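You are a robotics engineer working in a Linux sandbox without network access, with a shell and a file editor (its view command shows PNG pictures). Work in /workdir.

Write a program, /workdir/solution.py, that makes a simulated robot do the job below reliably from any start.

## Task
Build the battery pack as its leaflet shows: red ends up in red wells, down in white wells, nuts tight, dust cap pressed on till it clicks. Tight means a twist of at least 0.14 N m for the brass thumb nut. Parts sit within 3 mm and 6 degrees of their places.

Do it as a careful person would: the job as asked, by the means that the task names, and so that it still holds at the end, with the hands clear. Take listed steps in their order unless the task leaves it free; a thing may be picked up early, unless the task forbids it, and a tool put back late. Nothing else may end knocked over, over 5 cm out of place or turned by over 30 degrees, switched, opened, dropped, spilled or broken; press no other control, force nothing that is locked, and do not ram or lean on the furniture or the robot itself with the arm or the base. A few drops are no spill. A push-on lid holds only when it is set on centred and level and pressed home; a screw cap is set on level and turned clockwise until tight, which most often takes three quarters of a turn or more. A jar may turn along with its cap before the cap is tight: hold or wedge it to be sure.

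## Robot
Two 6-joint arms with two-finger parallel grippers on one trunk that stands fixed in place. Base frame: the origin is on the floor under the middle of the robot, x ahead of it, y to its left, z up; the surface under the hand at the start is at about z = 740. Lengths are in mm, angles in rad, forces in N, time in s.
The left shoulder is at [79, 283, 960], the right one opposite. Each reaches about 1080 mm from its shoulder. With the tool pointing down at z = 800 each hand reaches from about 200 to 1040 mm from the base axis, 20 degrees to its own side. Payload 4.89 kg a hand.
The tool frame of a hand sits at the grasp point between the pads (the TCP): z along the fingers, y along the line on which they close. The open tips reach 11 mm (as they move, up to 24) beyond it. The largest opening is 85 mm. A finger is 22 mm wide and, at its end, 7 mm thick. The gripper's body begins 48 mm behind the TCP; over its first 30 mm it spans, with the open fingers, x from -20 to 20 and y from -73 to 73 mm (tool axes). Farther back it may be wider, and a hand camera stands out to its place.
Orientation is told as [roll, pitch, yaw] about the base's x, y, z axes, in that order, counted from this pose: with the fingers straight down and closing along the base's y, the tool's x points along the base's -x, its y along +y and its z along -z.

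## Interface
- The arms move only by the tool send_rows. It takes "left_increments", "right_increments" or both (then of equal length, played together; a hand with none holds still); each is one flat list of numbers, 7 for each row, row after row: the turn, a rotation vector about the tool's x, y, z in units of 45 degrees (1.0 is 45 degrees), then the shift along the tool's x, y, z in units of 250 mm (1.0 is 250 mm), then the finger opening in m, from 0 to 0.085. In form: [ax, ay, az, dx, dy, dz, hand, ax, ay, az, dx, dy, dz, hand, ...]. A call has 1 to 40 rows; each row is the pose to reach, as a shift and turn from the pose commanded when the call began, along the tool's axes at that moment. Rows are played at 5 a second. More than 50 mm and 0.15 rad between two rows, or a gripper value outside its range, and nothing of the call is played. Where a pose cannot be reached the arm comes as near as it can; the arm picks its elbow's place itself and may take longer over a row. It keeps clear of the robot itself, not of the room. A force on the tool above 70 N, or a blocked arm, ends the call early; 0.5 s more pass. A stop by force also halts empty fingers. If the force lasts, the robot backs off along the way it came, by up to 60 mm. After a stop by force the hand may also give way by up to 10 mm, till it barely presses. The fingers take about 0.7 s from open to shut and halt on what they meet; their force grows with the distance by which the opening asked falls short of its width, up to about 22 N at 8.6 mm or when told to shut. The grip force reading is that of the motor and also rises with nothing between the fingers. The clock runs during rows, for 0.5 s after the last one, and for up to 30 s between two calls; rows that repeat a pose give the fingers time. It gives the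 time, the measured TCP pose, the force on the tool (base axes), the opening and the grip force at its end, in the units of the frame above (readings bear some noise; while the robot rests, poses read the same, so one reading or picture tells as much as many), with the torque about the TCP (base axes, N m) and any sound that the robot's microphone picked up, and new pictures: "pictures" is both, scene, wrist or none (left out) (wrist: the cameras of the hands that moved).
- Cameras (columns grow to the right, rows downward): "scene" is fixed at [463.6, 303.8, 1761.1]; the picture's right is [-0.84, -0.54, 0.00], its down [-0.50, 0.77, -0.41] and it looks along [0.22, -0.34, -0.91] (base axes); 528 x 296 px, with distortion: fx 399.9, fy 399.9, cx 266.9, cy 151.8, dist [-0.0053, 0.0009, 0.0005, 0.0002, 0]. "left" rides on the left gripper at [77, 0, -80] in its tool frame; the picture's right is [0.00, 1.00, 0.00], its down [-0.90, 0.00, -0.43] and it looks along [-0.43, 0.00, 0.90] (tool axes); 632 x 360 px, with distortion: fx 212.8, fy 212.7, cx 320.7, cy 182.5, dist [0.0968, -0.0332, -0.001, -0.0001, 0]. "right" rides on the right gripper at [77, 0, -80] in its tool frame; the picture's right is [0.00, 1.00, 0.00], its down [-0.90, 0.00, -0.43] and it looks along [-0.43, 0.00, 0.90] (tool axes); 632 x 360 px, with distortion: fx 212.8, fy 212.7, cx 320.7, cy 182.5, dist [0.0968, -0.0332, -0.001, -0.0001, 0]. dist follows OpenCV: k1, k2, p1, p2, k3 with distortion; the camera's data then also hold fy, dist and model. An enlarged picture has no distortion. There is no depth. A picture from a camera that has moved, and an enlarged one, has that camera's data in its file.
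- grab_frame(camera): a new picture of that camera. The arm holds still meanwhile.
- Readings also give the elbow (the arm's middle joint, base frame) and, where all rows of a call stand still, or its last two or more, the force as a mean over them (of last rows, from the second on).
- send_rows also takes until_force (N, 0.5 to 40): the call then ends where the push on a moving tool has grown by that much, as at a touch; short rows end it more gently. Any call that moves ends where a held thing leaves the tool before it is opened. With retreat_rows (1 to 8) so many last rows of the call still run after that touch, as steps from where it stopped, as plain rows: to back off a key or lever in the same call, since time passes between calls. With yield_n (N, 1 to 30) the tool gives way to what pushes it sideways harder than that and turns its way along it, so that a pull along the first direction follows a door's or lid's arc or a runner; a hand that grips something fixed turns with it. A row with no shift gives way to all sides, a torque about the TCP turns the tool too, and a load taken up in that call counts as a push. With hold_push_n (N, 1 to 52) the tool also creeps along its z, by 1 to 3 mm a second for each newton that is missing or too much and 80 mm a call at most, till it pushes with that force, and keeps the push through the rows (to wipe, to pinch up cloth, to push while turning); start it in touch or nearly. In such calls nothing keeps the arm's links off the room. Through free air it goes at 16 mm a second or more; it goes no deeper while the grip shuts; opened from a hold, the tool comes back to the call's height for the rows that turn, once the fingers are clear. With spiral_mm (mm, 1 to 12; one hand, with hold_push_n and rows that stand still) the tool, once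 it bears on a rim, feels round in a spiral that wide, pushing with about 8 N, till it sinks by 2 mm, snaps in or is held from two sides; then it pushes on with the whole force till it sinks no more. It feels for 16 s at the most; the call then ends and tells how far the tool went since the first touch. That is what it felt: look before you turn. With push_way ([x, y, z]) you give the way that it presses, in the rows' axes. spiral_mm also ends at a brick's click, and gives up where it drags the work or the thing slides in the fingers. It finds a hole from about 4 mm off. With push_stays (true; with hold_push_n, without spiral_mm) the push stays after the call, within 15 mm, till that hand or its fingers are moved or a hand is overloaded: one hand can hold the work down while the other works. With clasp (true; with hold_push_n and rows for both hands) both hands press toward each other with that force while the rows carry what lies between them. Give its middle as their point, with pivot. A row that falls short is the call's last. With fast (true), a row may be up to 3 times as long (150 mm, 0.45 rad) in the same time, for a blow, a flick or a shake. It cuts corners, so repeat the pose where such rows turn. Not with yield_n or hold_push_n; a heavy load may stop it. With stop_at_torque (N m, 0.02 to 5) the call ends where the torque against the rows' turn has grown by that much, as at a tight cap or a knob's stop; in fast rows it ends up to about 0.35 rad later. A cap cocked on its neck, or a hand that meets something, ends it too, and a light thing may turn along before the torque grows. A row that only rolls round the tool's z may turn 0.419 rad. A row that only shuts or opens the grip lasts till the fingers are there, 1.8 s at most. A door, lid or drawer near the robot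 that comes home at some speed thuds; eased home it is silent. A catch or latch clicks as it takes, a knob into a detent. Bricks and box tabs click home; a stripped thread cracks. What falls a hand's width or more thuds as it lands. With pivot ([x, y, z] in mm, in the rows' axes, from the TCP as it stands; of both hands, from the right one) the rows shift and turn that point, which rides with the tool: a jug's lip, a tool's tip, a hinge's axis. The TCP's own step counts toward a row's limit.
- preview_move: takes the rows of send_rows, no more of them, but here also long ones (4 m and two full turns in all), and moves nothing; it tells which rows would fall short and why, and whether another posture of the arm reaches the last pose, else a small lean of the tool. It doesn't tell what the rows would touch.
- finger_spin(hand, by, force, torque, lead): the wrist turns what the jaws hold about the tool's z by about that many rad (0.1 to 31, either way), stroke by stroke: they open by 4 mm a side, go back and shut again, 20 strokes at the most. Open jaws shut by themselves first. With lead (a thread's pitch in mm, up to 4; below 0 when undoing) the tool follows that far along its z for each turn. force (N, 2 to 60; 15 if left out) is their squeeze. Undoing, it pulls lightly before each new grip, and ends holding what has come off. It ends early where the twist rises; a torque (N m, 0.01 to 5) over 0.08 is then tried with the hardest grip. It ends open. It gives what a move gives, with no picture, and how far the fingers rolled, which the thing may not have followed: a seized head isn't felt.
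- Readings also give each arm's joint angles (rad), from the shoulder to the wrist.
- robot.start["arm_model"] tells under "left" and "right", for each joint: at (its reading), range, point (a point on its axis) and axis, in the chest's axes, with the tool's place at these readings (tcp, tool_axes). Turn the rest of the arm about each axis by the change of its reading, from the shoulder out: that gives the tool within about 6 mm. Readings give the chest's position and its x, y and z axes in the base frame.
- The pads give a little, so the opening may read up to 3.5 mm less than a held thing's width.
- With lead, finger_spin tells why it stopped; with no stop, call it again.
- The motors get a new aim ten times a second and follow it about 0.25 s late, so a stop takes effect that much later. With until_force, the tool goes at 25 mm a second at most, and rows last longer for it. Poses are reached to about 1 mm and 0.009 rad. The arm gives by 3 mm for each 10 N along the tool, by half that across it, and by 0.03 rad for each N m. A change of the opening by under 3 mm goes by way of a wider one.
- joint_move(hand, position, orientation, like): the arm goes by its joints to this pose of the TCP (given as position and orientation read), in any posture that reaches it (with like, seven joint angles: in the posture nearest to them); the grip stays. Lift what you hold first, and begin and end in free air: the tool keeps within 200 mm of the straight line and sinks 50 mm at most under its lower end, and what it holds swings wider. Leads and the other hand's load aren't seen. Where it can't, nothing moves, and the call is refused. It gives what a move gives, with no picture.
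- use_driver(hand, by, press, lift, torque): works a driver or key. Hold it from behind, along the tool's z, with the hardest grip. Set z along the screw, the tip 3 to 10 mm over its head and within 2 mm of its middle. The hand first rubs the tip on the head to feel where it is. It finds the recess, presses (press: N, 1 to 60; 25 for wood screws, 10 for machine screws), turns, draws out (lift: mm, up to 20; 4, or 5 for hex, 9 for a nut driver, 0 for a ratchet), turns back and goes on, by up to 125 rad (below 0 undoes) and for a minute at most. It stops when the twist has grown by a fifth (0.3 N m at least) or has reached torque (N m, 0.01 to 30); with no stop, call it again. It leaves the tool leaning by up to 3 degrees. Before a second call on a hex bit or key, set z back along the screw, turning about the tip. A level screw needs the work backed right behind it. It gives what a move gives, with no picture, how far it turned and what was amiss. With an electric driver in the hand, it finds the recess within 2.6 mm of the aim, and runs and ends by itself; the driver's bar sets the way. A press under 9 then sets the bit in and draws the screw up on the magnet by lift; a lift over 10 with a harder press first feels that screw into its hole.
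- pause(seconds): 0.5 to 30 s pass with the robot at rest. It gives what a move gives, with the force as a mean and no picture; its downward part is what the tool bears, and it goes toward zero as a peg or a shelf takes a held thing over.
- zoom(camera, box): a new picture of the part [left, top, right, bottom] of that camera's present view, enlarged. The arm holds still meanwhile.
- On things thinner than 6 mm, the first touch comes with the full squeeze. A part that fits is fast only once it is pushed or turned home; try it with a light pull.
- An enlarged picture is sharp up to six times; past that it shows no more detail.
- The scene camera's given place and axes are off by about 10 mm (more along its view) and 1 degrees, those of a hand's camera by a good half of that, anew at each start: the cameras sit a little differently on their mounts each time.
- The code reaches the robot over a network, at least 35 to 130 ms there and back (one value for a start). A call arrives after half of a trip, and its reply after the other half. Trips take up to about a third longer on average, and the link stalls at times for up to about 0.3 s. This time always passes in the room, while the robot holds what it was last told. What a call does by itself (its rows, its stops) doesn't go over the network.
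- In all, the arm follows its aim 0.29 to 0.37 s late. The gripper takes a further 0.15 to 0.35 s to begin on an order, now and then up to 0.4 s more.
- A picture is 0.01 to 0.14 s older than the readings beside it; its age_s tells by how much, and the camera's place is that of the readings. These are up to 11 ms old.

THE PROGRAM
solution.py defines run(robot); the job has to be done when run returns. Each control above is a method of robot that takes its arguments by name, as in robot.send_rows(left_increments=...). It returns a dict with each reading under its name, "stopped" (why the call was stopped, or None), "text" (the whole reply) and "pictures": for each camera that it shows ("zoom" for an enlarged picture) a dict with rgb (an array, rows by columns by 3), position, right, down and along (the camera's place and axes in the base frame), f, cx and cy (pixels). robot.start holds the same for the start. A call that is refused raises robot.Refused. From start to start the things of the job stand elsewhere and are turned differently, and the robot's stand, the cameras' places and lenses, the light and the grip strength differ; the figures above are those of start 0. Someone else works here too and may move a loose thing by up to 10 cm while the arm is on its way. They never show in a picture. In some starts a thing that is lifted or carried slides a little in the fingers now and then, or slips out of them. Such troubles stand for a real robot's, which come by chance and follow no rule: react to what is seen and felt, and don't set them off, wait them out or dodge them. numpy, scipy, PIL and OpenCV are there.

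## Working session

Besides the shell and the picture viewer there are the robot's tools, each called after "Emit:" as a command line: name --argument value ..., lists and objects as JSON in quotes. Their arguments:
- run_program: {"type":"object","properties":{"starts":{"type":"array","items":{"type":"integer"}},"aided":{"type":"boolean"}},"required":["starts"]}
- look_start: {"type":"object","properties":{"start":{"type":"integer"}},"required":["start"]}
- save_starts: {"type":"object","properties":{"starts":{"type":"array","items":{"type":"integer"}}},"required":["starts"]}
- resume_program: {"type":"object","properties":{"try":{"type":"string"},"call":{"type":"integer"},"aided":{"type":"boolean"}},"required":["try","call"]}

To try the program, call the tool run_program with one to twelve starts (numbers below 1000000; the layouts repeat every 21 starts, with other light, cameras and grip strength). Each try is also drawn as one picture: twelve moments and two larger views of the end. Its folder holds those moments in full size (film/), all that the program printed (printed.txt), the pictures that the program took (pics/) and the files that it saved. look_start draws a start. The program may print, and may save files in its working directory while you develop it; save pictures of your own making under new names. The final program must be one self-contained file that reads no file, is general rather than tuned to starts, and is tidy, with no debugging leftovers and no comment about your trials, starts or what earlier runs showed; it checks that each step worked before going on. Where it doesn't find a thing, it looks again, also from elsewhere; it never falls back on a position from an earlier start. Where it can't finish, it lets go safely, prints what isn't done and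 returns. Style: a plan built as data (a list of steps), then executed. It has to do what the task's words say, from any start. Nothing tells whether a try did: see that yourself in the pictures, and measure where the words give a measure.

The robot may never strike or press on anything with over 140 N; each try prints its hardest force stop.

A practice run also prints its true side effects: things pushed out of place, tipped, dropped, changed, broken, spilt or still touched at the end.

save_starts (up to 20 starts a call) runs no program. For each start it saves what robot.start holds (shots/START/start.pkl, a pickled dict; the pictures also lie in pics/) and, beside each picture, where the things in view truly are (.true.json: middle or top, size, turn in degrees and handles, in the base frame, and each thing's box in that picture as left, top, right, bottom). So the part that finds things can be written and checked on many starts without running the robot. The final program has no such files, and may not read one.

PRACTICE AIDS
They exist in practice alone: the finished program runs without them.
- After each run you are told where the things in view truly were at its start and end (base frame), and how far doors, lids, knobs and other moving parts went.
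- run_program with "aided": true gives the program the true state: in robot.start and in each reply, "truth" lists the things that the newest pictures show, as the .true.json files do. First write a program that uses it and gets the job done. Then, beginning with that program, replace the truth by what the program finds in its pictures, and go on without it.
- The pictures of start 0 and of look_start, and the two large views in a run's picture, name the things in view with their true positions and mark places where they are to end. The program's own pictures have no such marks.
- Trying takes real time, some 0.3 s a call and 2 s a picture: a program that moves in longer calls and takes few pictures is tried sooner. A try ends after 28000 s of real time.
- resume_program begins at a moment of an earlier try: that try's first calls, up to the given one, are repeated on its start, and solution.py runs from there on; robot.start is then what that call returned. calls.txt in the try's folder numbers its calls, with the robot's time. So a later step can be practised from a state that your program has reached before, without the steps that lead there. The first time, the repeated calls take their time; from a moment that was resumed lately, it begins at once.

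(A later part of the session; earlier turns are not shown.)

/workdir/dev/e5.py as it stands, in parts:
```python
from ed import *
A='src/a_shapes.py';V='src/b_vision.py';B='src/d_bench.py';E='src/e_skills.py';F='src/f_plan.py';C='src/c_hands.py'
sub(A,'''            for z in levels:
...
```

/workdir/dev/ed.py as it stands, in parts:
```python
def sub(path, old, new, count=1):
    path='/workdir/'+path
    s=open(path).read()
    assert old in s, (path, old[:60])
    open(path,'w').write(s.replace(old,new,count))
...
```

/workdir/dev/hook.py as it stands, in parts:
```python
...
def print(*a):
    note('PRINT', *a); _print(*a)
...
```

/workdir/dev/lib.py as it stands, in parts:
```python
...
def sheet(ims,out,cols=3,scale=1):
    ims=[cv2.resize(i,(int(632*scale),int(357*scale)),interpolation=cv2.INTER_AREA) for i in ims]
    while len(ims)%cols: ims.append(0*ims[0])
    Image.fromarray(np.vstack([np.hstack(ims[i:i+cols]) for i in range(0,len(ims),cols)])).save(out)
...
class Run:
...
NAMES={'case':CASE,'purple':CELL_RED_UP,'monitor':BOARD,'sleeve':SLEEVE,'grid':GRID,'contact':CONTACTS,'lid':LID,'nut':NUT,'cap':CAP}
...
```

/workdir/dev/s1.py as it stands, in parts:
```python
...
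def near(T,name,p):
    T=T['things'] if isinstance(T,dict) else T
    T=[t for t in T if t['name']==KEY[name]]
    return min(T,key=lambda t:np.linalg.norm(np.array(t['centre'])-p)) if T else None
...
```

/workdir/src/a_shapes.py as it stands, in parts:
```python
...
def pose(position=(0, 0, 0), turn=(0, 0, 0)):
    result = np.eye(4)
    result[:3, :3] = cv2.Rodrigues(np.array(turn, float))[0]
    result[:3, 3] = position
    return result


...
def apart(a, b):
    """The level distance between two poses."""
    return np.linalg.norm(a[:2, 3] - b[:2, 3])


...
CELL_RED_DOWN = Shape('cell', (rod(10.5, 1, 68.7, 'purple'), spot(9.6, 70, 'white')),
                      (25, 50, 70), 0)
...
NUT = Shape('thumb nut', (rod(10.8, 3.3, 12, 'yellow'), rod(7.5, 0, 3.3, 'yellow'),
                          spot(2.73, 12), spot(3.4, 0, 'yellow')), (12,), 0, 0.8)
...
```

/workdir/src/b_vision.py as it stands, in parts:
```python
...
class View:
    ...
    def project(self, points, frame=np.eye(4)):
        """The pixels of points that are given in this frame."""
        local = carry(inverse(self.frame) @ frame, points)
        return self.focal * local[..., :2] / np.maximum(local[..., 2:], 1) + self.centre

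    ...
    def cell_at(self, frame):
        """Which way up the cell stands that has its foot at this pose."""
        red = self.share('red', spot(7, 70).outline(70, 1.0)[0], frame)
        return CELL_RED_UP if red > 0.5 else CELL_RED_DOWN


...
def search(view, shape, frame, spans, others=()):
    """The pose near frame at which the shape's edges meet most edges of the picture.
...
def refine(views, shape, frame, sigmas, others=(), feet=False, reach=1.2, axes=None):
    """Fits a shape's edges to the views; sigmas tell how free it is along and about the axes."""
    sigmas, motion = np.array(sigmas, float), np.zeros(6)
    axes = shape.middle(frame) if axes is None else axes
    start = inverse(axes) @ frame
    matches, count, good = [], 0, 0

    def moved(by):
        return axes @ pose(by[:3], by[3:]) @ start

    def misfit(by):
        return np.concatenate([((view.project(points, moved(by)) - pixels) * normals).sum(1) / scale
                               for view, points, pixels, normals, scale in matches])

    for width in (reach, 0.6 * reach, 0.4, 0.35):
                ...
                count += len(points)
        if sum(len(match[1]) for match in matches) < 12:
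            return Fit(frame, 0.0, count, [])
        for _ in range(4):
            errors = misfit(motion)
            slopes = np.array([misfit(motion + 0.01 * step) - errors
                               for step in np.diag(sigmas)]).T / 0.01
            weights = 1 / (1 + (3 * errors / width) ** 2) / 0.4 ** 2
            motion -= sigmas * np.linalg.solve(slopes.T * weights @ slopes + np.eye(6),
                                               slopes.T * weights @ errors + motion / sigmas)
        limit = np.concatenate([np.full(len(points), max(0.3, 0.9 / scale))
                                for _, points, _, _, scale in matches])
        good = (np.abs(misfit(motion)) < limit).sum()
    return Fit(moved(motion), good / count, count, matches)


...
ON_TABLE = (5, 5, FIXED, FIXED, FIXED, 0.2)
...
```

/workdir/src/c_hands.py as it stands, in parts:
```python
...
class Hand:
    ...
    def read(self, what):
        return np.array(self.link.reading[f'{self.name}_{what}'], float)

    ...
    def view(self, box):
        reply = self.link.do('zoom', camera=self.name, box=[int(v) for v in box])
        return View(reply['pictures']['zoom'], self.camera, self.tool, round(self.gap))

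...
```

Emit:
run_program --starts '[2,4,5,8]'

```text
start 2: the program ran to its end; ended at 1328 s after 585 calls; force stops 0; side effects: none; picture: runs/019_start2/film.png
truly, at the start (base frame, mm): pack case middle [637.0, -16.0, 793.0], turned -170.0 degrees; purple cell middle [823.0, -39.0, 775.0], turned -93.0 degrees; purple cell middle [701.0, 212.0, 780.0], turned -13.0 degrees; purple cell middle [963.0, 249.0, 775.0], turned 121.0 degrees; purple cell middle [723.0, 282.0, 780.0], turned 87.0 degrees; purple cell middle [749.0, 61.0, 775.0], turned -92.0 degrees; purple cell middle [846.0, 313.0, 775.0], turned -142.0 degrees; green monitor board middle [842.0, 236.0, 777.0], turned -84.0 degrees; white sleeve middle [802.0, 3.0, 756.0], turned -20.0 degrees; white sleeve middle [626.0, 50.0, 756.0], turned 89.0 degrees; orange cell grid middle [649.0, -166.0, 744.0], turned -89.0 degrees; blue contact board middle [807.0, -195.0, 744.0], turned -110.0 degrees; grey pack lid middle [901.0, -161.0, 748.0], turned -93.0 degrees; brass thumb nut middle [933.0, -306.0, 746.0], turned 169.0 degrees; brass thumb nut middle [584.0, -157.0, 746.0], turned -178.0 degrees; red dust cap middle [672.0, -364.0, 747.0], turned -94.0 degrees
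truly, at the end (base frame, mm): pack case middle [637.0, -15.0, 793.0], turned -172.0 degrees; purple cell middle [610.0, -1.0, 780.0], turned -97.0 degrees; purple cell middle [664.0, -29.0, 780.0], turned -1.0 degrees; purple cell middle [615.0, -36.0, 780.0], turned -117.0 degrees; purple cell middle [634.0, 3.0, 780.0], turned 93.0 degrees; purple cell middle [659.0, 6.0, 780.0], turned -71.0 degrees; purple cell middle [640.0, -33.0, 780.0], turned -147.0 degrees; green monitor board middle [637.0, -15.0, 777.0], turned 8.0 degrees; white sleeve middle [684.0, -8.0, 776.0], turned -3.0 degrees; white sleeve middle [590.0, -23.0, 776.0], turned 178.0 degrees; orange cell grid middle [637.0, -15.0, 796.0], turned 9.0 degrees; blue contact board middle [637.0, -15.0, 819.0], turned -171.0 degrees; grey pack lid middle [637.0, -16.0, 831.0], turned -172.0 degrees; brass thumb nut middle [589.0, -22.0, 837.0], turned 177.0 degrees; brass thumb nut middle [684.0, -8.0, 837.0], turned 96.0 degrees; red dust cap middle [637.0, -16.0, 838.0], turned 8.0 degrees
The battery pack is built.

start 4: the program ran to its end; ended at 5043 s after 2095 calls; force stops 0; side effects: none; picture: runs/019_start4/film.png
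truly, at the start (base frame, mm): pack case middle [718.0, 31.0, 793.0], turned 1.0 degrees; purple cell middle [707.0, 112.0, 775.0], turned -105.0 degrees; purple cell middle [534.0, 288.0, 780.0], turned -23.0 degrees; purple cell middle [604.0, -20.0, 775.0], turned -120.0 degrees; purple cell middle [569.0, 353.0, 780.0], turned 77.0 degrees; purple cell middle [729.0, 225.0, 775.0], turned 43.0 degrees; purple cell middle [765.0, 128.0, 775.0], turned 86.0 degrees; green monitor board middle [745.0, 375.0, 777.0], turned -91.0 degrees; white sleeve middle [504.0, 121.0, 756.0], turned 96.0 degrees; white sleeve middle [692.0, -41.0, 756.0], turned 114.0 degrees; orange cell grid middle [477.0, -153.0, 744.0], turned -142.0 degrees; blue contact board middle [716.0, -146.0, 744.0], turned -122.0 degrees; grey pack lid middle [855.0, -215.0, 748.0], turned -137.0 degrees; brass thumb nut middle [634.0, 173.0, 746.0], turned 105.0 degrees; brass thumb nut middle [512.0, -60.0, 746.0], turned 89.0 degrees; red dust cap middle [637.0, -268.0, 747.0], turned 171.0 degrees
truly, at the end (base frame, mm): 
cell 1: the cell slipped out of the fingers
cell 1: the cell slipped out of the fingers
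cell 1: the cell slipped out of the fingers
cell 1: the cell slipped out of the fingers
cell 1: the cell slipped out of the fingers
cell 1: no cell could be taken up
cell 1: no cell could be taken up
Not done: cell 1, cell 2, cell 3, cell 4, cell 5, cell 6, monitor board, sleeve 1, sleeve 2, cell grid, contact board, lid, thumb nut 1, thumb nut 2, snug nut 2, tighten nut 1, tighten nut 2, retighten nut 1, dust cap

start 5: the program ran to its end; ended at 1448 s after 622 calls; force stops 0; side effects: none; picture: runs/019_start5/film.png
truly, at the start (base frame, mm): pack case middle [704.0, -35.0, 793.0], turned -125.0 degrees; purple cell middle [538.0, -12.0, 775.0], turned -18.0 degrees; purple cell middle [555.0, 164.0, 780.0], turned -65.0 degrees; purple cell middle [583.0, -77.0, 775.0], turned -43.0 degrees; purple cell middle [624.0, 189.0, 780.0], turned 35.0 degrees; purple cell middle [614.0, 14.0, 775.0], turned -102.0 degrees; purple cell middle [756.0, 142.0, 775.0], turned -6.0 degrees; green monitor board middle [849.0, 194.0, 777.0], turned -97.0 degrees; white sleeve middle [702.0, 236.0, 756.0], turned -96.0 degrees; white sleeve middle [683.0, 74.0, 756.0], turned 52.0 degrees; orange cell grid middle [688.0, -430.0, 744.0], turned -113.0 degrees; blue contact board middle [676.0, -210.0, 744.0], turned -105.0 degrees; grey pack lid middle [829.0, -220.0, 748.0], turned -87.0 degrees; brass thumb nut middle [874.0, -343.0, 746.0], turned 91.0 degrees; brass thumb nut middle [820.0, -41.0, 746.0], turned -110.0 degrees; red dust cap middle [481.0, -385.0, 747.0], turned 10.0 degrees
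truly, at the end (base frame, mm): pack case middle [704.0, -36.0, 793.0], turned -127.0 degrees; purple cell middle [704.0, -5.0, 780.0], turned 64.0 degrees; purple cell middle [690.0, -25.0, 780.0], turned -2.0 degrees; purple cell middle [704.0, -67.0, 780.0], turned 109.0 degrees; purple cell middle [733.0, -27.0, 780.0], turned 27.0 degrees; purple cell middle [674.0, -45.0, 780.0], turned -75.0 degrees; purple cell middle [718.0, -47.0, 780.0], turned 65.0 degrees; green monitor board middle [705.0, -36.0, 777.0], turned -127.0 degrees; white sleeve middle [733.0, 3.0, 776.0], turned -49.0 degrees; white sleeve middle [676.0, -75.0, 776.0], turned 133.0 degrees; orange cell grid middle [704.0, -36.0, 796.0], turned -127.0 degrees; blue contact board middle [705.0, -36.0, 819.0], turned -127.0 degrees; grey pack lid middle [704.0, -36.0, 831.0], turned 53.0 degrees; brass thumb nut middle [675.0, -74.0, 837.0], turned 161.0 degrees; brass thumb nut middle [733.0, 3.0, 837.0], turned -112.0 degrees; red dust cap middle [704.0, -36.0, 838.0], turned -127.0 degrees
dust cap: the dust cap has slid in the fingers
The battery pack is built.

start 8: the program ran to its end; ended at 8877 s after 3692 calls; force stops 0; side effects: none; picture: runs/019_start8/film.png
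truly, at the start (base frame, mm): pack case middle [696.0, 107.0, 793.0], turned 16.0 degrees; purple cell middle [817.0, 113.0, 775.0], turned -167.0 degrees; purple cell middle [751.0, 317.0, 780.0], turned -55.0 degrees; purple cell middle [1041.0, 423.0, 775.0], turned 123.0 degrees; purple cell middle [815.0, 354.0, 780.0], turned 45.0 degrees; purple cell middle [926.0, 56.0, 775.0], turned -146.0 degrees; purple cell middle [819.0, 164.0, 775.0], turned -101.0 degrees; green monitor board middle [901.0, 392.0, 777.0], turned -87.0 degrees; white sleeve middle [825.0, 57.0, 756.0], turned -164.0 degrees; white sleeve middle [904.0, 134.0, 756.0], turned 180.0 degrees; orange cell grid middle [791.0, -92.0, 744.0], turned 128.0 degrees; blue contact board middle [961.0, -46.0, 744.0], turned 73.0 degrees; grey pack lid middle [925.0, -297.0, 748.0], turned -145.0 degrees; brass thumb nut middle [832.0, 0.0, 746.0], turned 3.0 degrees; brass thumb nut middle [879.0, 59.0, 746.0], turned 157.0 degrees; red dust cap middle [885.0, -85.0, 747.0], turned 9.0 degrees
truly, at the end (base frame, mm): pack case middle [696.0, 107.0, 793.0], turned 16.0 degrees; purple cell middle [691.0, 124.0, 780.0], turned -85.0 degrees; purple cell middle [715.0, 131.0, 780.0], turned -40.0 degrees; purple cell middle [1041.0, 423.0, 775.0], turned 123.0 degrees; purple cell middle [601.0, -2.0, 775.0], turned -17.0 degrees; purple cell middle [926.0, 56.0, 775.0], turned -146.0 degrees; purple cell middle [819.0, 164.0, 775.0], turned -101.0 degrees; green monitor board middle [901.0, 392.0, 777.0], turned -87.0 degrees; white sleeve middle [825.0, 57.0, 756.0], turned -164.0 degrees; white sleeve middle [904.0, 134.0, 756.0], turned 180.0 degrees; orange cell grid middle [791.0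, -92.0, 744.0], turned 128.0 degrees; blue contact board middle [961.0, -46.0, 744.0], turned 73.0 degrees; grey pack lid middle [925.0, -297.0, 748.0], turned -145.0 degrees; brass thumb nut middle [832.0, 0.0, 746.0], turned 3.0 degrees; brass thumb nut middle [879.0, 59.0, 746.0], turned 157.0 degrees; red dust cap middle [885.0, -85.0, 747.0], turned 9.0 degrees
cell 3: no cell could be taken up
cell 3: no cell could be taken up
cell 3: no cell could be taken up
cell 3: no cell could be taken up
cell 3: no cell could be taken up
cell 3: no cell could be taken up
cell 3: no cell could be taken up
Not done: cell 3, cell 4, cell 5, cell 6, monitor board, sleeve 1, sleeve 2, cell grid, contact board, lid, thumb nut 1, thumb nut 2, snug nut 2, tighten nut 1, tighten nut 2, retighten nut 1, dust cap
```

```bash
cd /workdir; sed -n '/== cell 1/,$p' runs/019_start4/log.txt | cut -c1-170 | head -60
```

```text
 123.8 c62 == cell 1
 123.8 c62 grasp left cell at [534. 284.] cost 0.0 yaw -0.00 lean 0 w 21 tilt 0.00 rise 0.0
 129.1 c65 #2 v19 part 0.22 sup 0.86/259 at [534.13 287.9  745.  ] d [0.13 3.9  5.  ] [ 0.    0.   -2.22]
 133.0 c68 #3 v20 near 0.86 [0.05 0.01] sup 0.98/259 at [534.51 287.98 745.  ] d [0.37 0.08 0.  ] [-0.   -0.    5.59]
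 138.3 c71 gap 21.2 [ 0.09  0.   75.4 ] [ 0.09 -0.28 75.5 ]
 142.6 c73 STOP stopped in row 7 (left hand): the held thing left the tool; the commanded pose is now the measured one
 142.6 c73 DROP cell [533.96 289.2  859.7 ] 0.0 stopped in row 7 (left hand): the held thing left the tool; the commanded pose is now the measured one
 144.2 c74 PRINT cell 1: the cell slipped out of the fingers
 189.5 c97 #4 v28 seek [620.96 139.2  753.  ] fill 1.05 tilt 1.57 sup 0.83/1284 at [609.87 173.84 750.41] d [-11.08  34.64  -2.59] [91.31  5.89 32.15]
 189.5 c97 grasp left cell at [609.87 173.84] cost 71.9 yaw -1.15 lean -1.0 w 21 tilt 0.64 rise 2.4
 218.0 c103 #5 v30 near 0.92 [ 0.23 -0.19] sup 0.95/345 at [609.89 174.04 750.41] d [ 0.09 -0.03 -0.17] [-0.   -0.01 -0.  ]
 224.1 c106 gap 20.9 [-29.57   0.    46.18] [29.15 -0.5   7.85]
 237.0 c109 STOP stopped in row 30 (left hand): the held thing left the tool; the commanded pose is now the measured one
 237.0 c109 SOUND heard thud
 237.0 c109 DROP cell [458.86  22.49 860.25] 0.0 stopped in row 30 (left hand): the held thing left the tool; the commanded pose is now the measured one
 238.7 c110 PRINT cell 1: the cell slipped out of the fingers
 292.8 c136 #6 v38 seek [479.86  -4.51 753.  ] fill 1.08 tilt 1.56 sup 0.76/1345 at [503.88 -46.15 749.82] d [ 24.02 -41.64  -3.18] [  -4.76 -102.89  -88.33]
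 292.8 c136 grasp left cell at [503.88 -46.15] cost 39.3 yaw -1.06 lean 0.8 w 21 tilt 0.79 rise 0.0
 322.4 c144 #7 v40 near 0.89 [ 0.02 -0.05] sup 0.94/327 at [504.76 -47.07 749.82] d [-0.26  0.19 -1.23] [-0.08 -0.11 -0.  ]
 328.3 c147 gap 20.8 [31.85  0.   54.28] [-19.13  -0.27   5.71]
 346.8 c152 aside [ 608. -127.] 1.8342138043708474 0.0
 404.4 c180 #8 v48 seek [ 611. -130.  761.] fill 0.16 tilt 3.14 sup 0.88/1344 at [ 607.94 -128.63  810.45] d [-3.06  1.37 49.45] [-139.92 -113.2     0.09]
 404.4 c180 grasp right cell at [ 607.94 -128.63] cost 20.1 yaw 0.31 lean 0 w 21 tilt 0.00 rise 0.0
 428.6 c186 #9 v50 near 0.92 [ 0.08 -0.07] sup 0.92/345 at [ 608.36 -128.55  810.45] d [ 0.17  0.39 -0.  ] [-0.   -0.   -3.13]
 434.1 c189 gap 20.7 [-0.96  0.   75.15] [-1.02 -0.11  4.95]
 449.0 c194 aside [558.  48.] 1.2510898309745926 0.0
 506.5 c222 #10 v58 seek [561.  48. 761.] fill 0.18 tilt 3.14 sup 0.87/1347 at [558.93  47.89 810.74] d [-2.07 -0.11 49.74] [ -30.55 -177.21    0.  ]
 506.5 c222 grasp left cell at [558.93  47.89] cost 20.1 yaw -0.34 lean 0 w 21 tilt 0.00 rise 0.0
 534.4 c228 #11 v60 near 0.92 [0.04 0.05] sup 0.92/342 at [559.24  47.73 810.74] d [-0.35 -0.05 -0.  ] [ 0.03 -0.01 -8.76]
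 540.0 c231 gap 20.8 [ 0.46  0.   74.76] [ 0.56 -1.38  4.36]
 553.6 c236 aside [533.  23.] 0.33914341398985925 0.0
 605.1 c263 #12 v68 seek [536.  23. 761.] fill 0.12 tilt 3.14 sup 0.85/1223 at [532.76  22.63 810.55] d [-3.24 -0.37 49.55] [177.7   28.02  -0.04]
 605.1 c263 grasp left cell at [532.76  22.63] cost 20.0 yaw -0.47 lean 0 w 21 tilt 0.00 rise 0.0
 633.0 c269 #13 v70 near 0.92 [ 0.19 -0.04] sup 0.92/345 at [533.11  22.77 810.55] d [ 0.37 -0.02 -0.  ] [-0.    0.   -1.07]
 638.5 c272 gap 20.7 [-0.74  0.   74.35] [-0.67  0.01  4.05]
 651.6 c277 aside [533.  23.] 0.2541796202757496 0.0
 701.8 c303 #14 v78 seek [533.  20. 769.] fill 0.19 tilt 3.14 sup 0.85/1347 at [531.82  22.77 811.03] d [-1.18  2.77 42.03] [ -92.55 -154.27    0.02]
 701.8 c303 grasp right cell at [531.82  22.77] cost 20.1 yaw 0.49 lean 0 w 21 tilt 0.00 rise 0.0
 737.4 c311 #15 v80 near 0.93 [-0.03 -0.07] sup 0.91/342 at [531.34  22.97 811.03] d [ 0.4  -0.33  0.  ] [-0.    0.    1.14]
 743.1 c314 gap 21.3 [ 0.3   0.   75.47] [ 0.37 -0.64  5.28]
 748.4 c316 STOP stopped in row 8 (right hand): the held thing left the tool; the commanded pose is now the measured one
 748.4 c316 DROP cell [531.51  23.59 858.33] 0.2 stopped in row 8 (right hand): the held thing left the tool; the commanded pose is now the measured one
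 749.9 c317 PRINT cell 1: the cell slipped out of the fingers
 804.1 c343 #16 v88 seek [531.51  26.59 761.  ] fill 0.19 tilt 3.14 sup 0.83/1356 at [531.63  25.93 810.45] d [ 0.12 -0.65 49.45] [ -50.11 -172.73    0.16]
 804.1 c343 grasp right cell at [531.63  25.93] cost 20.1 yaw 0.48 lean 0 w 21 tilt 0.00 rise 0.0
 836.7 c350 #17 v90 near 0.93 [0.05 0.22] sup 0.91/345 at [531.5   26.42 810.45] d [ 0.37  0.34 -0.  ] [ 0.02 -0.02 -9.6 ]
 842.1 c353 gap 20.9 [ 0.75  0.   75.65] [ 0.67 -0.56  5.35]
 855.4 c358 aside [558.  48.] 0.04513473011536462 0.0
 914.2 c387 #18 v98 seek [561.  48. 769.] fill 0.17 tilt 3.14 sup 0.87/1344 at [559.69  47.8  810.55] d [-1.31 -0.2  41.55] [ -90.15 -155.67    0.1 ]
 914.2 c387 grasp right cell at [559.69  47.8 ] cost 20.1 yaw 0.52 lean 0 w 21 tilt 0.00 rise 0.0
 947.7 c395 #19 v100 near 0.93 [-0.16  0.01] sup 0.91/345 at [559.21  47.99 810.55] d [ 0.39 -0.32  0.  ] [ 0.01 -0.01 -5.4 ]
 953.0 c398 gap 20.4 [ 0.08  0.   76.16] [0.33 0.89 5.65]
 966.1 c403 aside [558.  48.] 0.14258264081502148 0.0
1025.1 c432 #20 v108 seek [558.  48. 769.] fill 0.18 tilt 3.14 sup 0.82/1350 at [557.38  48.93 810.84] d [-0.62  0.93 41.84] [-176.45  -35.37    0.17]
1025.1 c432 grasp left cell at [557.38  48.93] cost 20.1 yaw -0.39 lean 0 w 21 tilt 0.00 rise 0.0
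1050.4 c438 #21 v110 near 0.92 [0.01 0.03] sup 0.91/345 at [557.76  48.93 810.84] d [ 0.35  0.14 -0.  ] [-0.01 -0.01 -7.87]
1056.0 c441 gap 21.0 [ 0.07  0.   75.76] [0.08 0.08 5.36]
1069.1 c446 aside [533.  23.] 0.7361273671670006 0.0
1120.4 c473 #22 v118 seek [533.  23. 761.] fill 0.18 tilt 3.14 sup 0.85/1350 at [533.36  23.   810.58] d [ 0.36 -0.   49.58] [  80.15 -161.15    0.02]
1120.4 c473 grasp left cell at [533.36  23.  ] cost 20.1 yaw -0.39 lean 0 w 21 tilt 0.00 rise 0.0
```

```bash
cd /workdir; sed -n '/== cell 3/,$p' runs/019_start8/log.txt | cut -c1-170 | head -24
```

```text
 219.2 c119 == cell 3
 219.2 c119 grasp left cell at [814. 352.] cost 1.1 yaw 0.79 lean 0 w 21 tilt 0.00 rise 0.0
 224.2 c122 #14 v31 part 0.57 sup 0.86/259 at [815.05 353.34 745.  ] d [1.05 1.34 5.  ] [-0.   -0.    0.27]
 228.4 c125 #15 v32 near 0.70 [0.09 0.46] sup 0.18/259 at [815.21 354.05 745.  ] d [0.15 0.7  0.  ] [-0.   -0.    8.77]
 277.5 c149 #16 v40 seek [815.05 350.34 745.  ] fill 0.18 tilt 3.14 sup 0.77/1353 at [814.84 353.43 815.63] d [-0.21  3.08 70.63] [ 81.12 160.67   0.05]
 277.5 c149 grasp left cell at [814.84 353.43] cost 20.8 yaw 0.90 lean 0 w 21 tilt 0.00 rise 0.0
 298.7 c155 #17 v42 near 0.81 [-0.04 -0.15] sup 0.77/342 at [814.84 353.36 815.63] d [-0.06 -0.04 -0.  ] [ 0.    0.   -3.47]
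 304.5 c158 gap 20.8 [ 0.66  0.   75.27] [ 0.14 -1.1   5.17]
 322.5 c163 aside [601.  -2.] 0.234103294030092 0.0
 383.6 c192 #18 v50 seek [601.  -2. 761.] fill 0.17 tilt 3.14 sup 0.89/1371 at [600.83  -2.03 811.06] d [-0.17 -0.03 50.06] [161.61 -79.26   0.18]
 383.6 c192 grasp right cell at [600.83  -2.03] cost 20.1 yaw 0.40 lean 0 w 21 tilt 0.00 rise 0.0
 407.5 c197 #19 v52 near 0.91 [ 0.09 -0.09] sup 0.92/345 at [600.9   -1.94 811.06] d [-0.03 -0.11  0.  ] [-0.01  0.01  6.59]
 413.6 c200 gap 20.6 [-0.2   0.   74.44] [-0.32  0.25  4.24]
 427.2 c205 aside [601.  -2.] 1.057079844786017 0.0
 480.6 c232 #20 v60 seek [601.  -2. 769.] fill 0.12 tilt 3.14 sup 0.83/1365 at [600.42  -1.98 811.08] d [-0.58  0.02 42.08] [179.85  -2.23   0.11]
 480.6 c232 grasp right cell at [600.42  -1.98] cost 20.1 yaw 0.50 lean 0 w 21 tilt 0.00 rise 0.0
 506.9 c238 #21 v62 near 0.92 [ 0.07 -0.03] sup 0.92/345 at [600.43  -1.88 811.08] d [ 0.01 -0.1  -0.  ] [ 0.01  0.02 -7.58]
 512.8 c241 gap 21.2 [-0.09  0.   75.52] [-0.07 -0.21  5.32]
 525.9 c246 aside [601.  -2.] 0.8769828755843037 0.0
 578.9 c273 #22 v70 seek [601.  -5. 769.] fill 0.16 tilt 3.14 sup 0.80/1362 at [600.22  -3.11 810.76] d [-0.78  1.89 41.76] [-154.58   92.21   -0.19]
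 578.9 c273 grasp right cell at [600.22  -3.11] cost 20.1 yaw 0.50 lean 0 w 21 tilt 0.00 rise 0.0
 604.1 c278 #23 v72 near 0.86 [-0.04  0.19] sup 0.91/345 at [600.07  -2.7  810.76] d [-0.43 -0.06 -0.  ] [-0.01  0.01  5.59]
 609.8 c281 gap 21.0 [ 0.12  0.   74.64] [0.2  0.47 4.24]
 623.0 c286 aside [601.  -2.] 0.5653910859482494 0.0
```

```bash
cd /workdir/dev; cat > m9.py <<'E'
from lib import *
R=Run('019_start8')
ims=[np.array(Image.open(R.dir+f'/o{n:03d}.jpg')) for n in (14,15)]+[R[32].rgb]
print({k:v for k,v in R.L[32]['pic'].items() if 'age' in k},R.L[32]['gap'])
sheet(ims,'../v/m9.png',3)
E
python3 m9.py; cd ..; grep -h -o -E "near [0-9.]+ \[.*\] sup [0-9.]+" runs/01[389]_*/log.txt | awk '{print $NF, $2}' | sort -n | head -12 | paste -s
```

```text
{'age_s': 0.028} 33.8
0.00 0.50	0.00 0.50	0.02 0.48	0.03 0.48	0.05 0.49	0.18 0.70	0.21 0.20	0.24 0.36	0.25 0.34	0.25 0.34	0.25 0.37	0.26 0.32
```

View /workdir/v/m9.png

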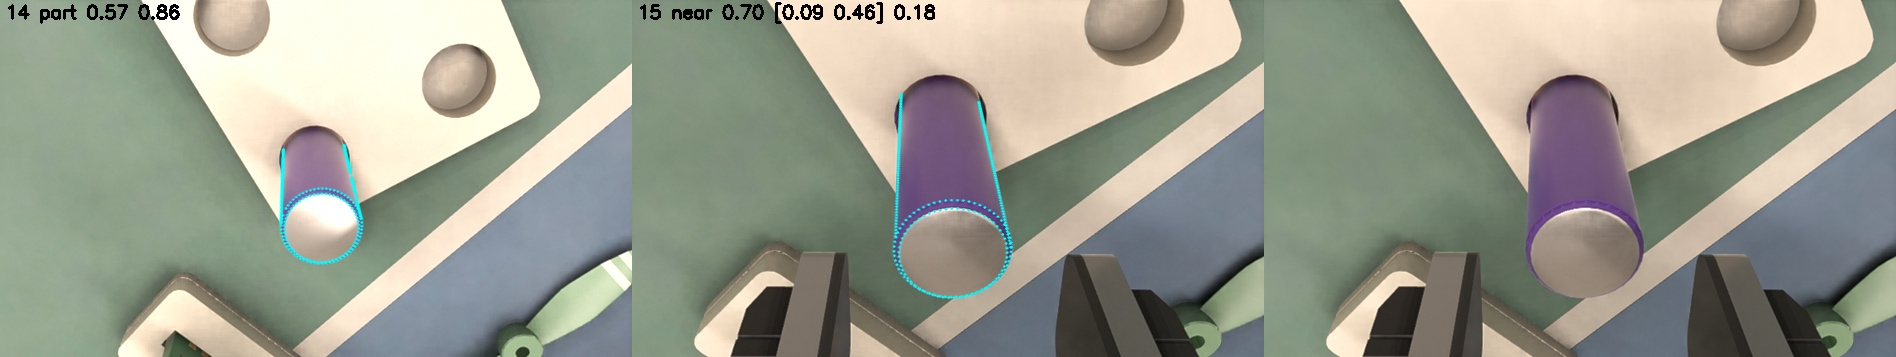

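```bash
cd /workdir; grep -E -B1 -A2 "near [0-9.]+ \[.*\] sup 0.0" runs/01[389]_*/log.txt | cut -c6-175 | head -24; cd dev; cat > m10.py <<'E'
"""refit the close-ups"""
from lib import *
import re
cv2.setNumThreads(1)
def job(run):
    R=Run(run);out=[];lines=open(R.dir+'/log.txt').read().split('\n')
    for k,(g,a,b) in enumerate(zip(lines,lines[1:],lines[2:])):
        if ' part ' in a and ' near ' in b and ' grasp ' in g:
            name=re.search(r'grasp \w+ (.*?) at',g)[1]
            if name not in('cell','sleeve','thumb nut'): continue
            i,j=(int(re.search(r' v(\d+) ',l)[1]) for l in (a,b));p=pose(np.array(re.search(r' at \[(.*?)\]',a)[1].split(),float))
            shape=[s for s in NAMES.values() if s.name==name][0]
            if name=='cell': shape=R[i].cell_at(p)
            others=[(globals()[n],f) for n,f in R.L[j]['known'] if apart(f,p)>10]
            one=refine([R[i]],shape,p,ON_TABLE,others)
            fit=refine([R[i],R[j]],shape,p,ON_TABLE,others,False,2.0);near=refine([R[j]],shape,fit.pose,ON_TABLE,others)
            old=np.array(re.search(r' at \[(.*?)\]',b)[1].split(),float)
            out.append((name+str(shape is CELL_RED_DOWN),float(re.search(r'sup (\S+)/',a)[1]),one.support,float(re.search(r'sup (\S+)/',b)[1]),near.support,np.linalg.norm(near.pose[:3,3]-old)))
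    return out
if __name__=='__main__':
    from multiprocessing import Pool
    O=sum(Pool(2).map(job,sys.argv[1:]),[])
    for n in sorted({o[0] for o in O}):
        A=np.array([o[1:] for o in O if o[0]==n]);print(n,len(A),'min',A.min(0).round(2),'med',np.median(A,0).round(2),'max',A.max(0).round(2))
E
cat > e7.py <<'E'
from ed import *
V='src/b_vision.py'
sub(V,'''    matches, count, good = [], 0, 0
''','''    own_turn = sigmas * np.r_[0, 0, 0, start[:3, 2]] * (0 if shape.period else 500)
    prior = np.eye(6) + np.outer(own_turn, own_turn)        # a round part does not turn
    matches, count, good = [], 0, 0
''')
sub(V,'''slopes + np.eye(6),
                                               slopes.T * weights @ errors + motion / sigmas)''','''slopes + prior,
                                               slopes.T * weights @ errors + prior @ (motion / sigmas))''')
E
python3 e7.py; OMP_NUM_THREADS=1 python3 m10.py 018_start{0,1,3,6,7,8,9} 019_start{2,5,8}
```

```text
013_start8/log.txt-1606.7 c724 #123 v156 part 0.87 sup 1.00/123 at [885.36 -84.   740.  ] d [ 1.34 -0.27 -0.  ] [ 0.    0.   -2.68]
013_start8/log.txt:1610.2 c727 #124 v157 near 0.50 [0. 0.] sup 0.00/123 at [885.36 -84.   740.  ] d [-0. -0. -0.] [-0.  0.  0.]
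013_start8/log.txt-1610.2 c727 grasp right dust cap at [885.36 -84.  ] cost 0.1 yaw 0.15 lean 0 w 16
013_start8/log.txt-1615.7 c731 #125 v158 part 0.00 sup 0.00/123 at [871.5  -87.86 740.  ] d [-14.29  -1.7   -0.  ] [-0.   -0.    2.68]

018_start0/log.txt- 666.9 c338 #56 v73 part 0.88 sup 0.95/478 at [ 717.88 -152.5   740.  ] d [-0.03 -1.95 -0.  ] [-0.    0.    1.29]
018_start0/log.txt: 670.9 c341 #57 v74 near 0.49 [0.81 0.14] sup 0.05/478 at [ 718.69 -152.36  740.  ] d [ 0.31 -0.76  0.  ] [-0.    0.   -0.47]
018_start0/log.txt- 723.8 c366 #58 v82 seek [ 699.88 -233.5   745.  ] fill 1.63 tilt 0.00 sup 0.94/2080 at [ 697.44 -225.41  739.84] d [-2.44  8.09 -5.16] [ 0.09  0.11 76
018_start0/log.txt- 723.8 c366   truth [(698, -225, 744, -103, 0)]

018_start3/log.txt-1048.2 c480 #84 v101 part 0.88 sup 1.00/105 at [547.08  -4.9  740.  ] d [ 0.48 -1.32 -0.  ] [  0.     0.   -29.64]
018_start3/log.txt:1052.3 c483 #85 v102 near 0.50 [0. 0.] sup 0.00/105 at [547.08  -4.9  740.  ] d [ 0. -0. -0.] [0.   0.   0.23]
018_start3/log.txt-1115.6 c512 #86 v110 seek [562.08  79.1  745.  ] fill 0.96 tilt 0.03 sup 0.81/588 at [561.18  79.07 739.83] d [-0.9  -0.03 -5.17] [  -0.5    -2.76 -173
018_start3/log.txt-1115.6 c512   truth [(561, 79, 746, -94, 0), (653, 92, 837, 1, 0)]

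018_start6/log.txt- 611.2 c312 #56 v73 part 0.89 sup 0.95/478 at [ 710.32 -150.8   740.  ] d [-1.56 -1.89  0.  ] [0.   0.   0.27]
018_start6/log.txt: 615.2 c315 #57 v74 near 0.48 [ 0.43 -0.47] sup 0.02/478 at [ 710.74 -151.27  740.  ] d [-0.59 -0.23 -0.  ] [0.   0.   0.31]
018_start6/log.txt- 668.3 c340 #58 v82 seek [ 761.32 -135.8   745.  ] fill 1.65 tilt 0.01 sup 0.91/2071 at [ 751.78 -113.42  739.88] d [-9.54 22.38 -5.12] [  0.25   0.27 
018_start6/log.txt- 668.3 c340   truth [(752, -114, 744, 107, 0)]

019_start5/log.txt- 631.3 c346 #56 v73 part 0.86 sup 0.94/478 at [ 688.35 -429.91  740.  ] d [ 0.21 -0.3   0.  ] [-0.    0.   -1.75]
019_start5/log.txt: 635.0 c349 #57 v74 near 0.48 [-0.02 -0.44] sup 0.03/478 at [ 688.33 -430.35  740.  ] d [-0.42 -0.15 -0.  ] [-0.    0.   -0.72]
019_start5/log.txt- 684.2 c373 #58 v82 seek [ 757.35 -438.91  745.  ] fill 1.65 tilt 0.00 sup 0.94/2125 at [ 773.76 -416.63  739.38] d [16.41 22.28 -5.62] [-0.27 -0.1  69
019_start5/log.txt- 684.2 c373 grasp right cell grid at [ 773.76 -416.63] cost 1.4 yaw 1.22 lean 0 w 65 tilt 0.00 rise 0.0
cellFalse 39 min [0.71 0.71 0.71 0.71 0.  ] med [0.93 0.93 0.96 0.97 0.03] max [0.99 0.99 1.   0.99 0.07]
cellTrue 20 min [0.81 0.8  0.18 0.85 0.  ] med [0.88 0.89 0.93 0.93 0.03] max [0.98 0.98 0.97 0.98 0.09]
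sleeveFalse 18 min [0.93 0.92 0.84 0.83 0.  ] med [1.   0.99 0.94 0.94 0.01] max [1.   1.   0.98 0.98 0.02]
thumb nutFalse 20 min [0.94 0.67 0.   0.   0.  ] med [1.   0.9  0.94 0.94 0.03] max [1.   1.   0.98 1.   0.16]
```

```bash
cd /workdir/dev; cat > m11.py <<'E'
from lib import *
import re
ims=[]
for run in sys.argv[1:]:
    R=Run(run);lines=open(R.dir+'/log.txt').read().split('\n')
    for g,a,b in zip(lines,lines[1:],lines[2:]):
        if ' part ' in a and ' near ' in b and 'thumb nut at' in g:
            i=int(re.search(r' v(\d+) ',a)[1]);p=pose(np.array(re.search(r' at \[(.*?)\]',a)[1].split(),float))
            f=refine([R[i]],NUT,p,ON_TABLE);view,points,pixels,normals,scale=f.matches[0]
            e=((view.project(points,f.pose)-pixels)*normals).sum(1)/scale;r=np.hypot(*points[:,:2].T)
            print(run[-1],round(f.support,2),len(points),f.count,[np.percentile(e[m],[10,50,90]).round(2).tolist() for m in (r>10,r<4)],end=' | ')
    print()
E
python3 m11.py 018_start{0,1,3,6,7} 019_start{2,5}
```

```text
0 0.9 105 105 [[-0.3, -0.26, -0.2], [-0.04, -0.01, 0.01]] | 0 0.83 105 105 [[-0.31, -0.23, -0.02], [-0.08, -0.03, 0.03]] | 
1 0.77 105 105 [[-0.38, -0.22, 0.02], [-0.11, -0.05, 0.06]] | 1 0.89 103 105 [[-0.29, -0.13, -0.03], [-0.27, -0.08, 0.14]] | 
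3 1.0 105 105 [[-0.25, -0.21, -0.13], [-0.11, -0.06, -0.03]] | 3 0.78 105 105 [[-0.36, -0.19, -0.1], [-0.21, -0.06, 0.03]] | 3 0.78 105 105 [[-0.33, -0.25, -0.13], [-0.17, -0.09, 0.02]] | 3 0.79 105 105 [[-0.33, -0.22, -0.11], [-0.19, -0.07, 0.02]] | 
6 0.99 105 105 [[-0.28, -0.25, -0.2], [-0.05, -0.02, -0.01]] | 6 0.96 105 105 [[-0.29, -0.25, -0.06], [-0.08, -0.03, 0.0]] | 
7 0.89 105 105 [[-0.31, -0.27, -0.19], [-0.08, -0.05, 0.0]] | 7 0.96 105 105 [[-0.29, -0.26, -0.2], [-0.07, -0.03, -0.02]] | 
2 0.9 105 105 [[-0.3, -0.26, -0.21], [-0.05, -0.03, -0.0]] | 2 0.76 105 105 [[-0.34, -0.23, -0.13], [-0.11, -0.03, 0.11]] | 
5 0.67 105 105 [[-0.37, -0.26, -0.12], [-0.2, -0.06, 0.04]] | 5 0.9 105 105 [[-0.31, -0.21, -0.1], [-0.12, -0.07, 0.01]] | 
```

```bash
cd /workdir/dev; for r in 10.55 11.05; do sed -i -E "s/NUT = Shape\('thumb nut', \(rod\([0-9.]+,/NUT = Shape('thumb nut', (rod($r,/" ../src/a_shapes.py; echo r=$r; OMP_NUM_THREADS=1 python3 m10.py 018_start{0,1,3,6,7,8,9} 019_start{2,5} | grep nut; done; sed -i -E "s/NUT = Shape\('thumb nut', \(rod\([0-9.]+,/NUT = Shape('thumb nut', (rod(10.8,/" ../src/a_shapes.py; for r in ../runs/01[89]_*/log.txt; do sed -n '/== thumb nut 1/,/== snug/p' $r | grep -o -E "(seated|grip) sup [0-9.]+" | paste -s; done
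```

```text
r=10.55
thumb nutFalse 20 min [0.94 0.95 0.   0.   0.  ] med [1.   1.   0.94 0.97 0.19] max [1.   1.   0.98 1.   0.27]
r=11.05
thumb nutFalse 20 min [0.94 0.2  0.   0.   0.01] med [1.   0.43 0.94 0.71 0.13] max [1.   0.64 0.98 0.9  0.34]
grip sup 0.92	seated sup 0.90	grip sup 0.99	seated sup 0.85
grip sup 0.92	seated sup 0.90	grip sup 0.92	seated sup 0.93
grip sup 0.94	seated sup 0.90	grip sup 0.98	seated sup 0.83
grip sup 0.93	seated sup 0.92	grip sup 0.91	seated sup 0.94
grip sup 0.94	seated sup 0.95	grip sup 0.82	seated sup 0.77
grip sup 0.97	seated sup 0.79	grip sup 0.77	seated sup 0.85
grip sup 0.95	seated sup 0.92	grip sup 0.91	seated sup 0.88
grip sup 0.94	seated sup 0.93	grip sup 0.94	seated sup 0.91

grip sup 0.93	seated sup 0.81	grip sup 0.95	seated sup 0.92
```

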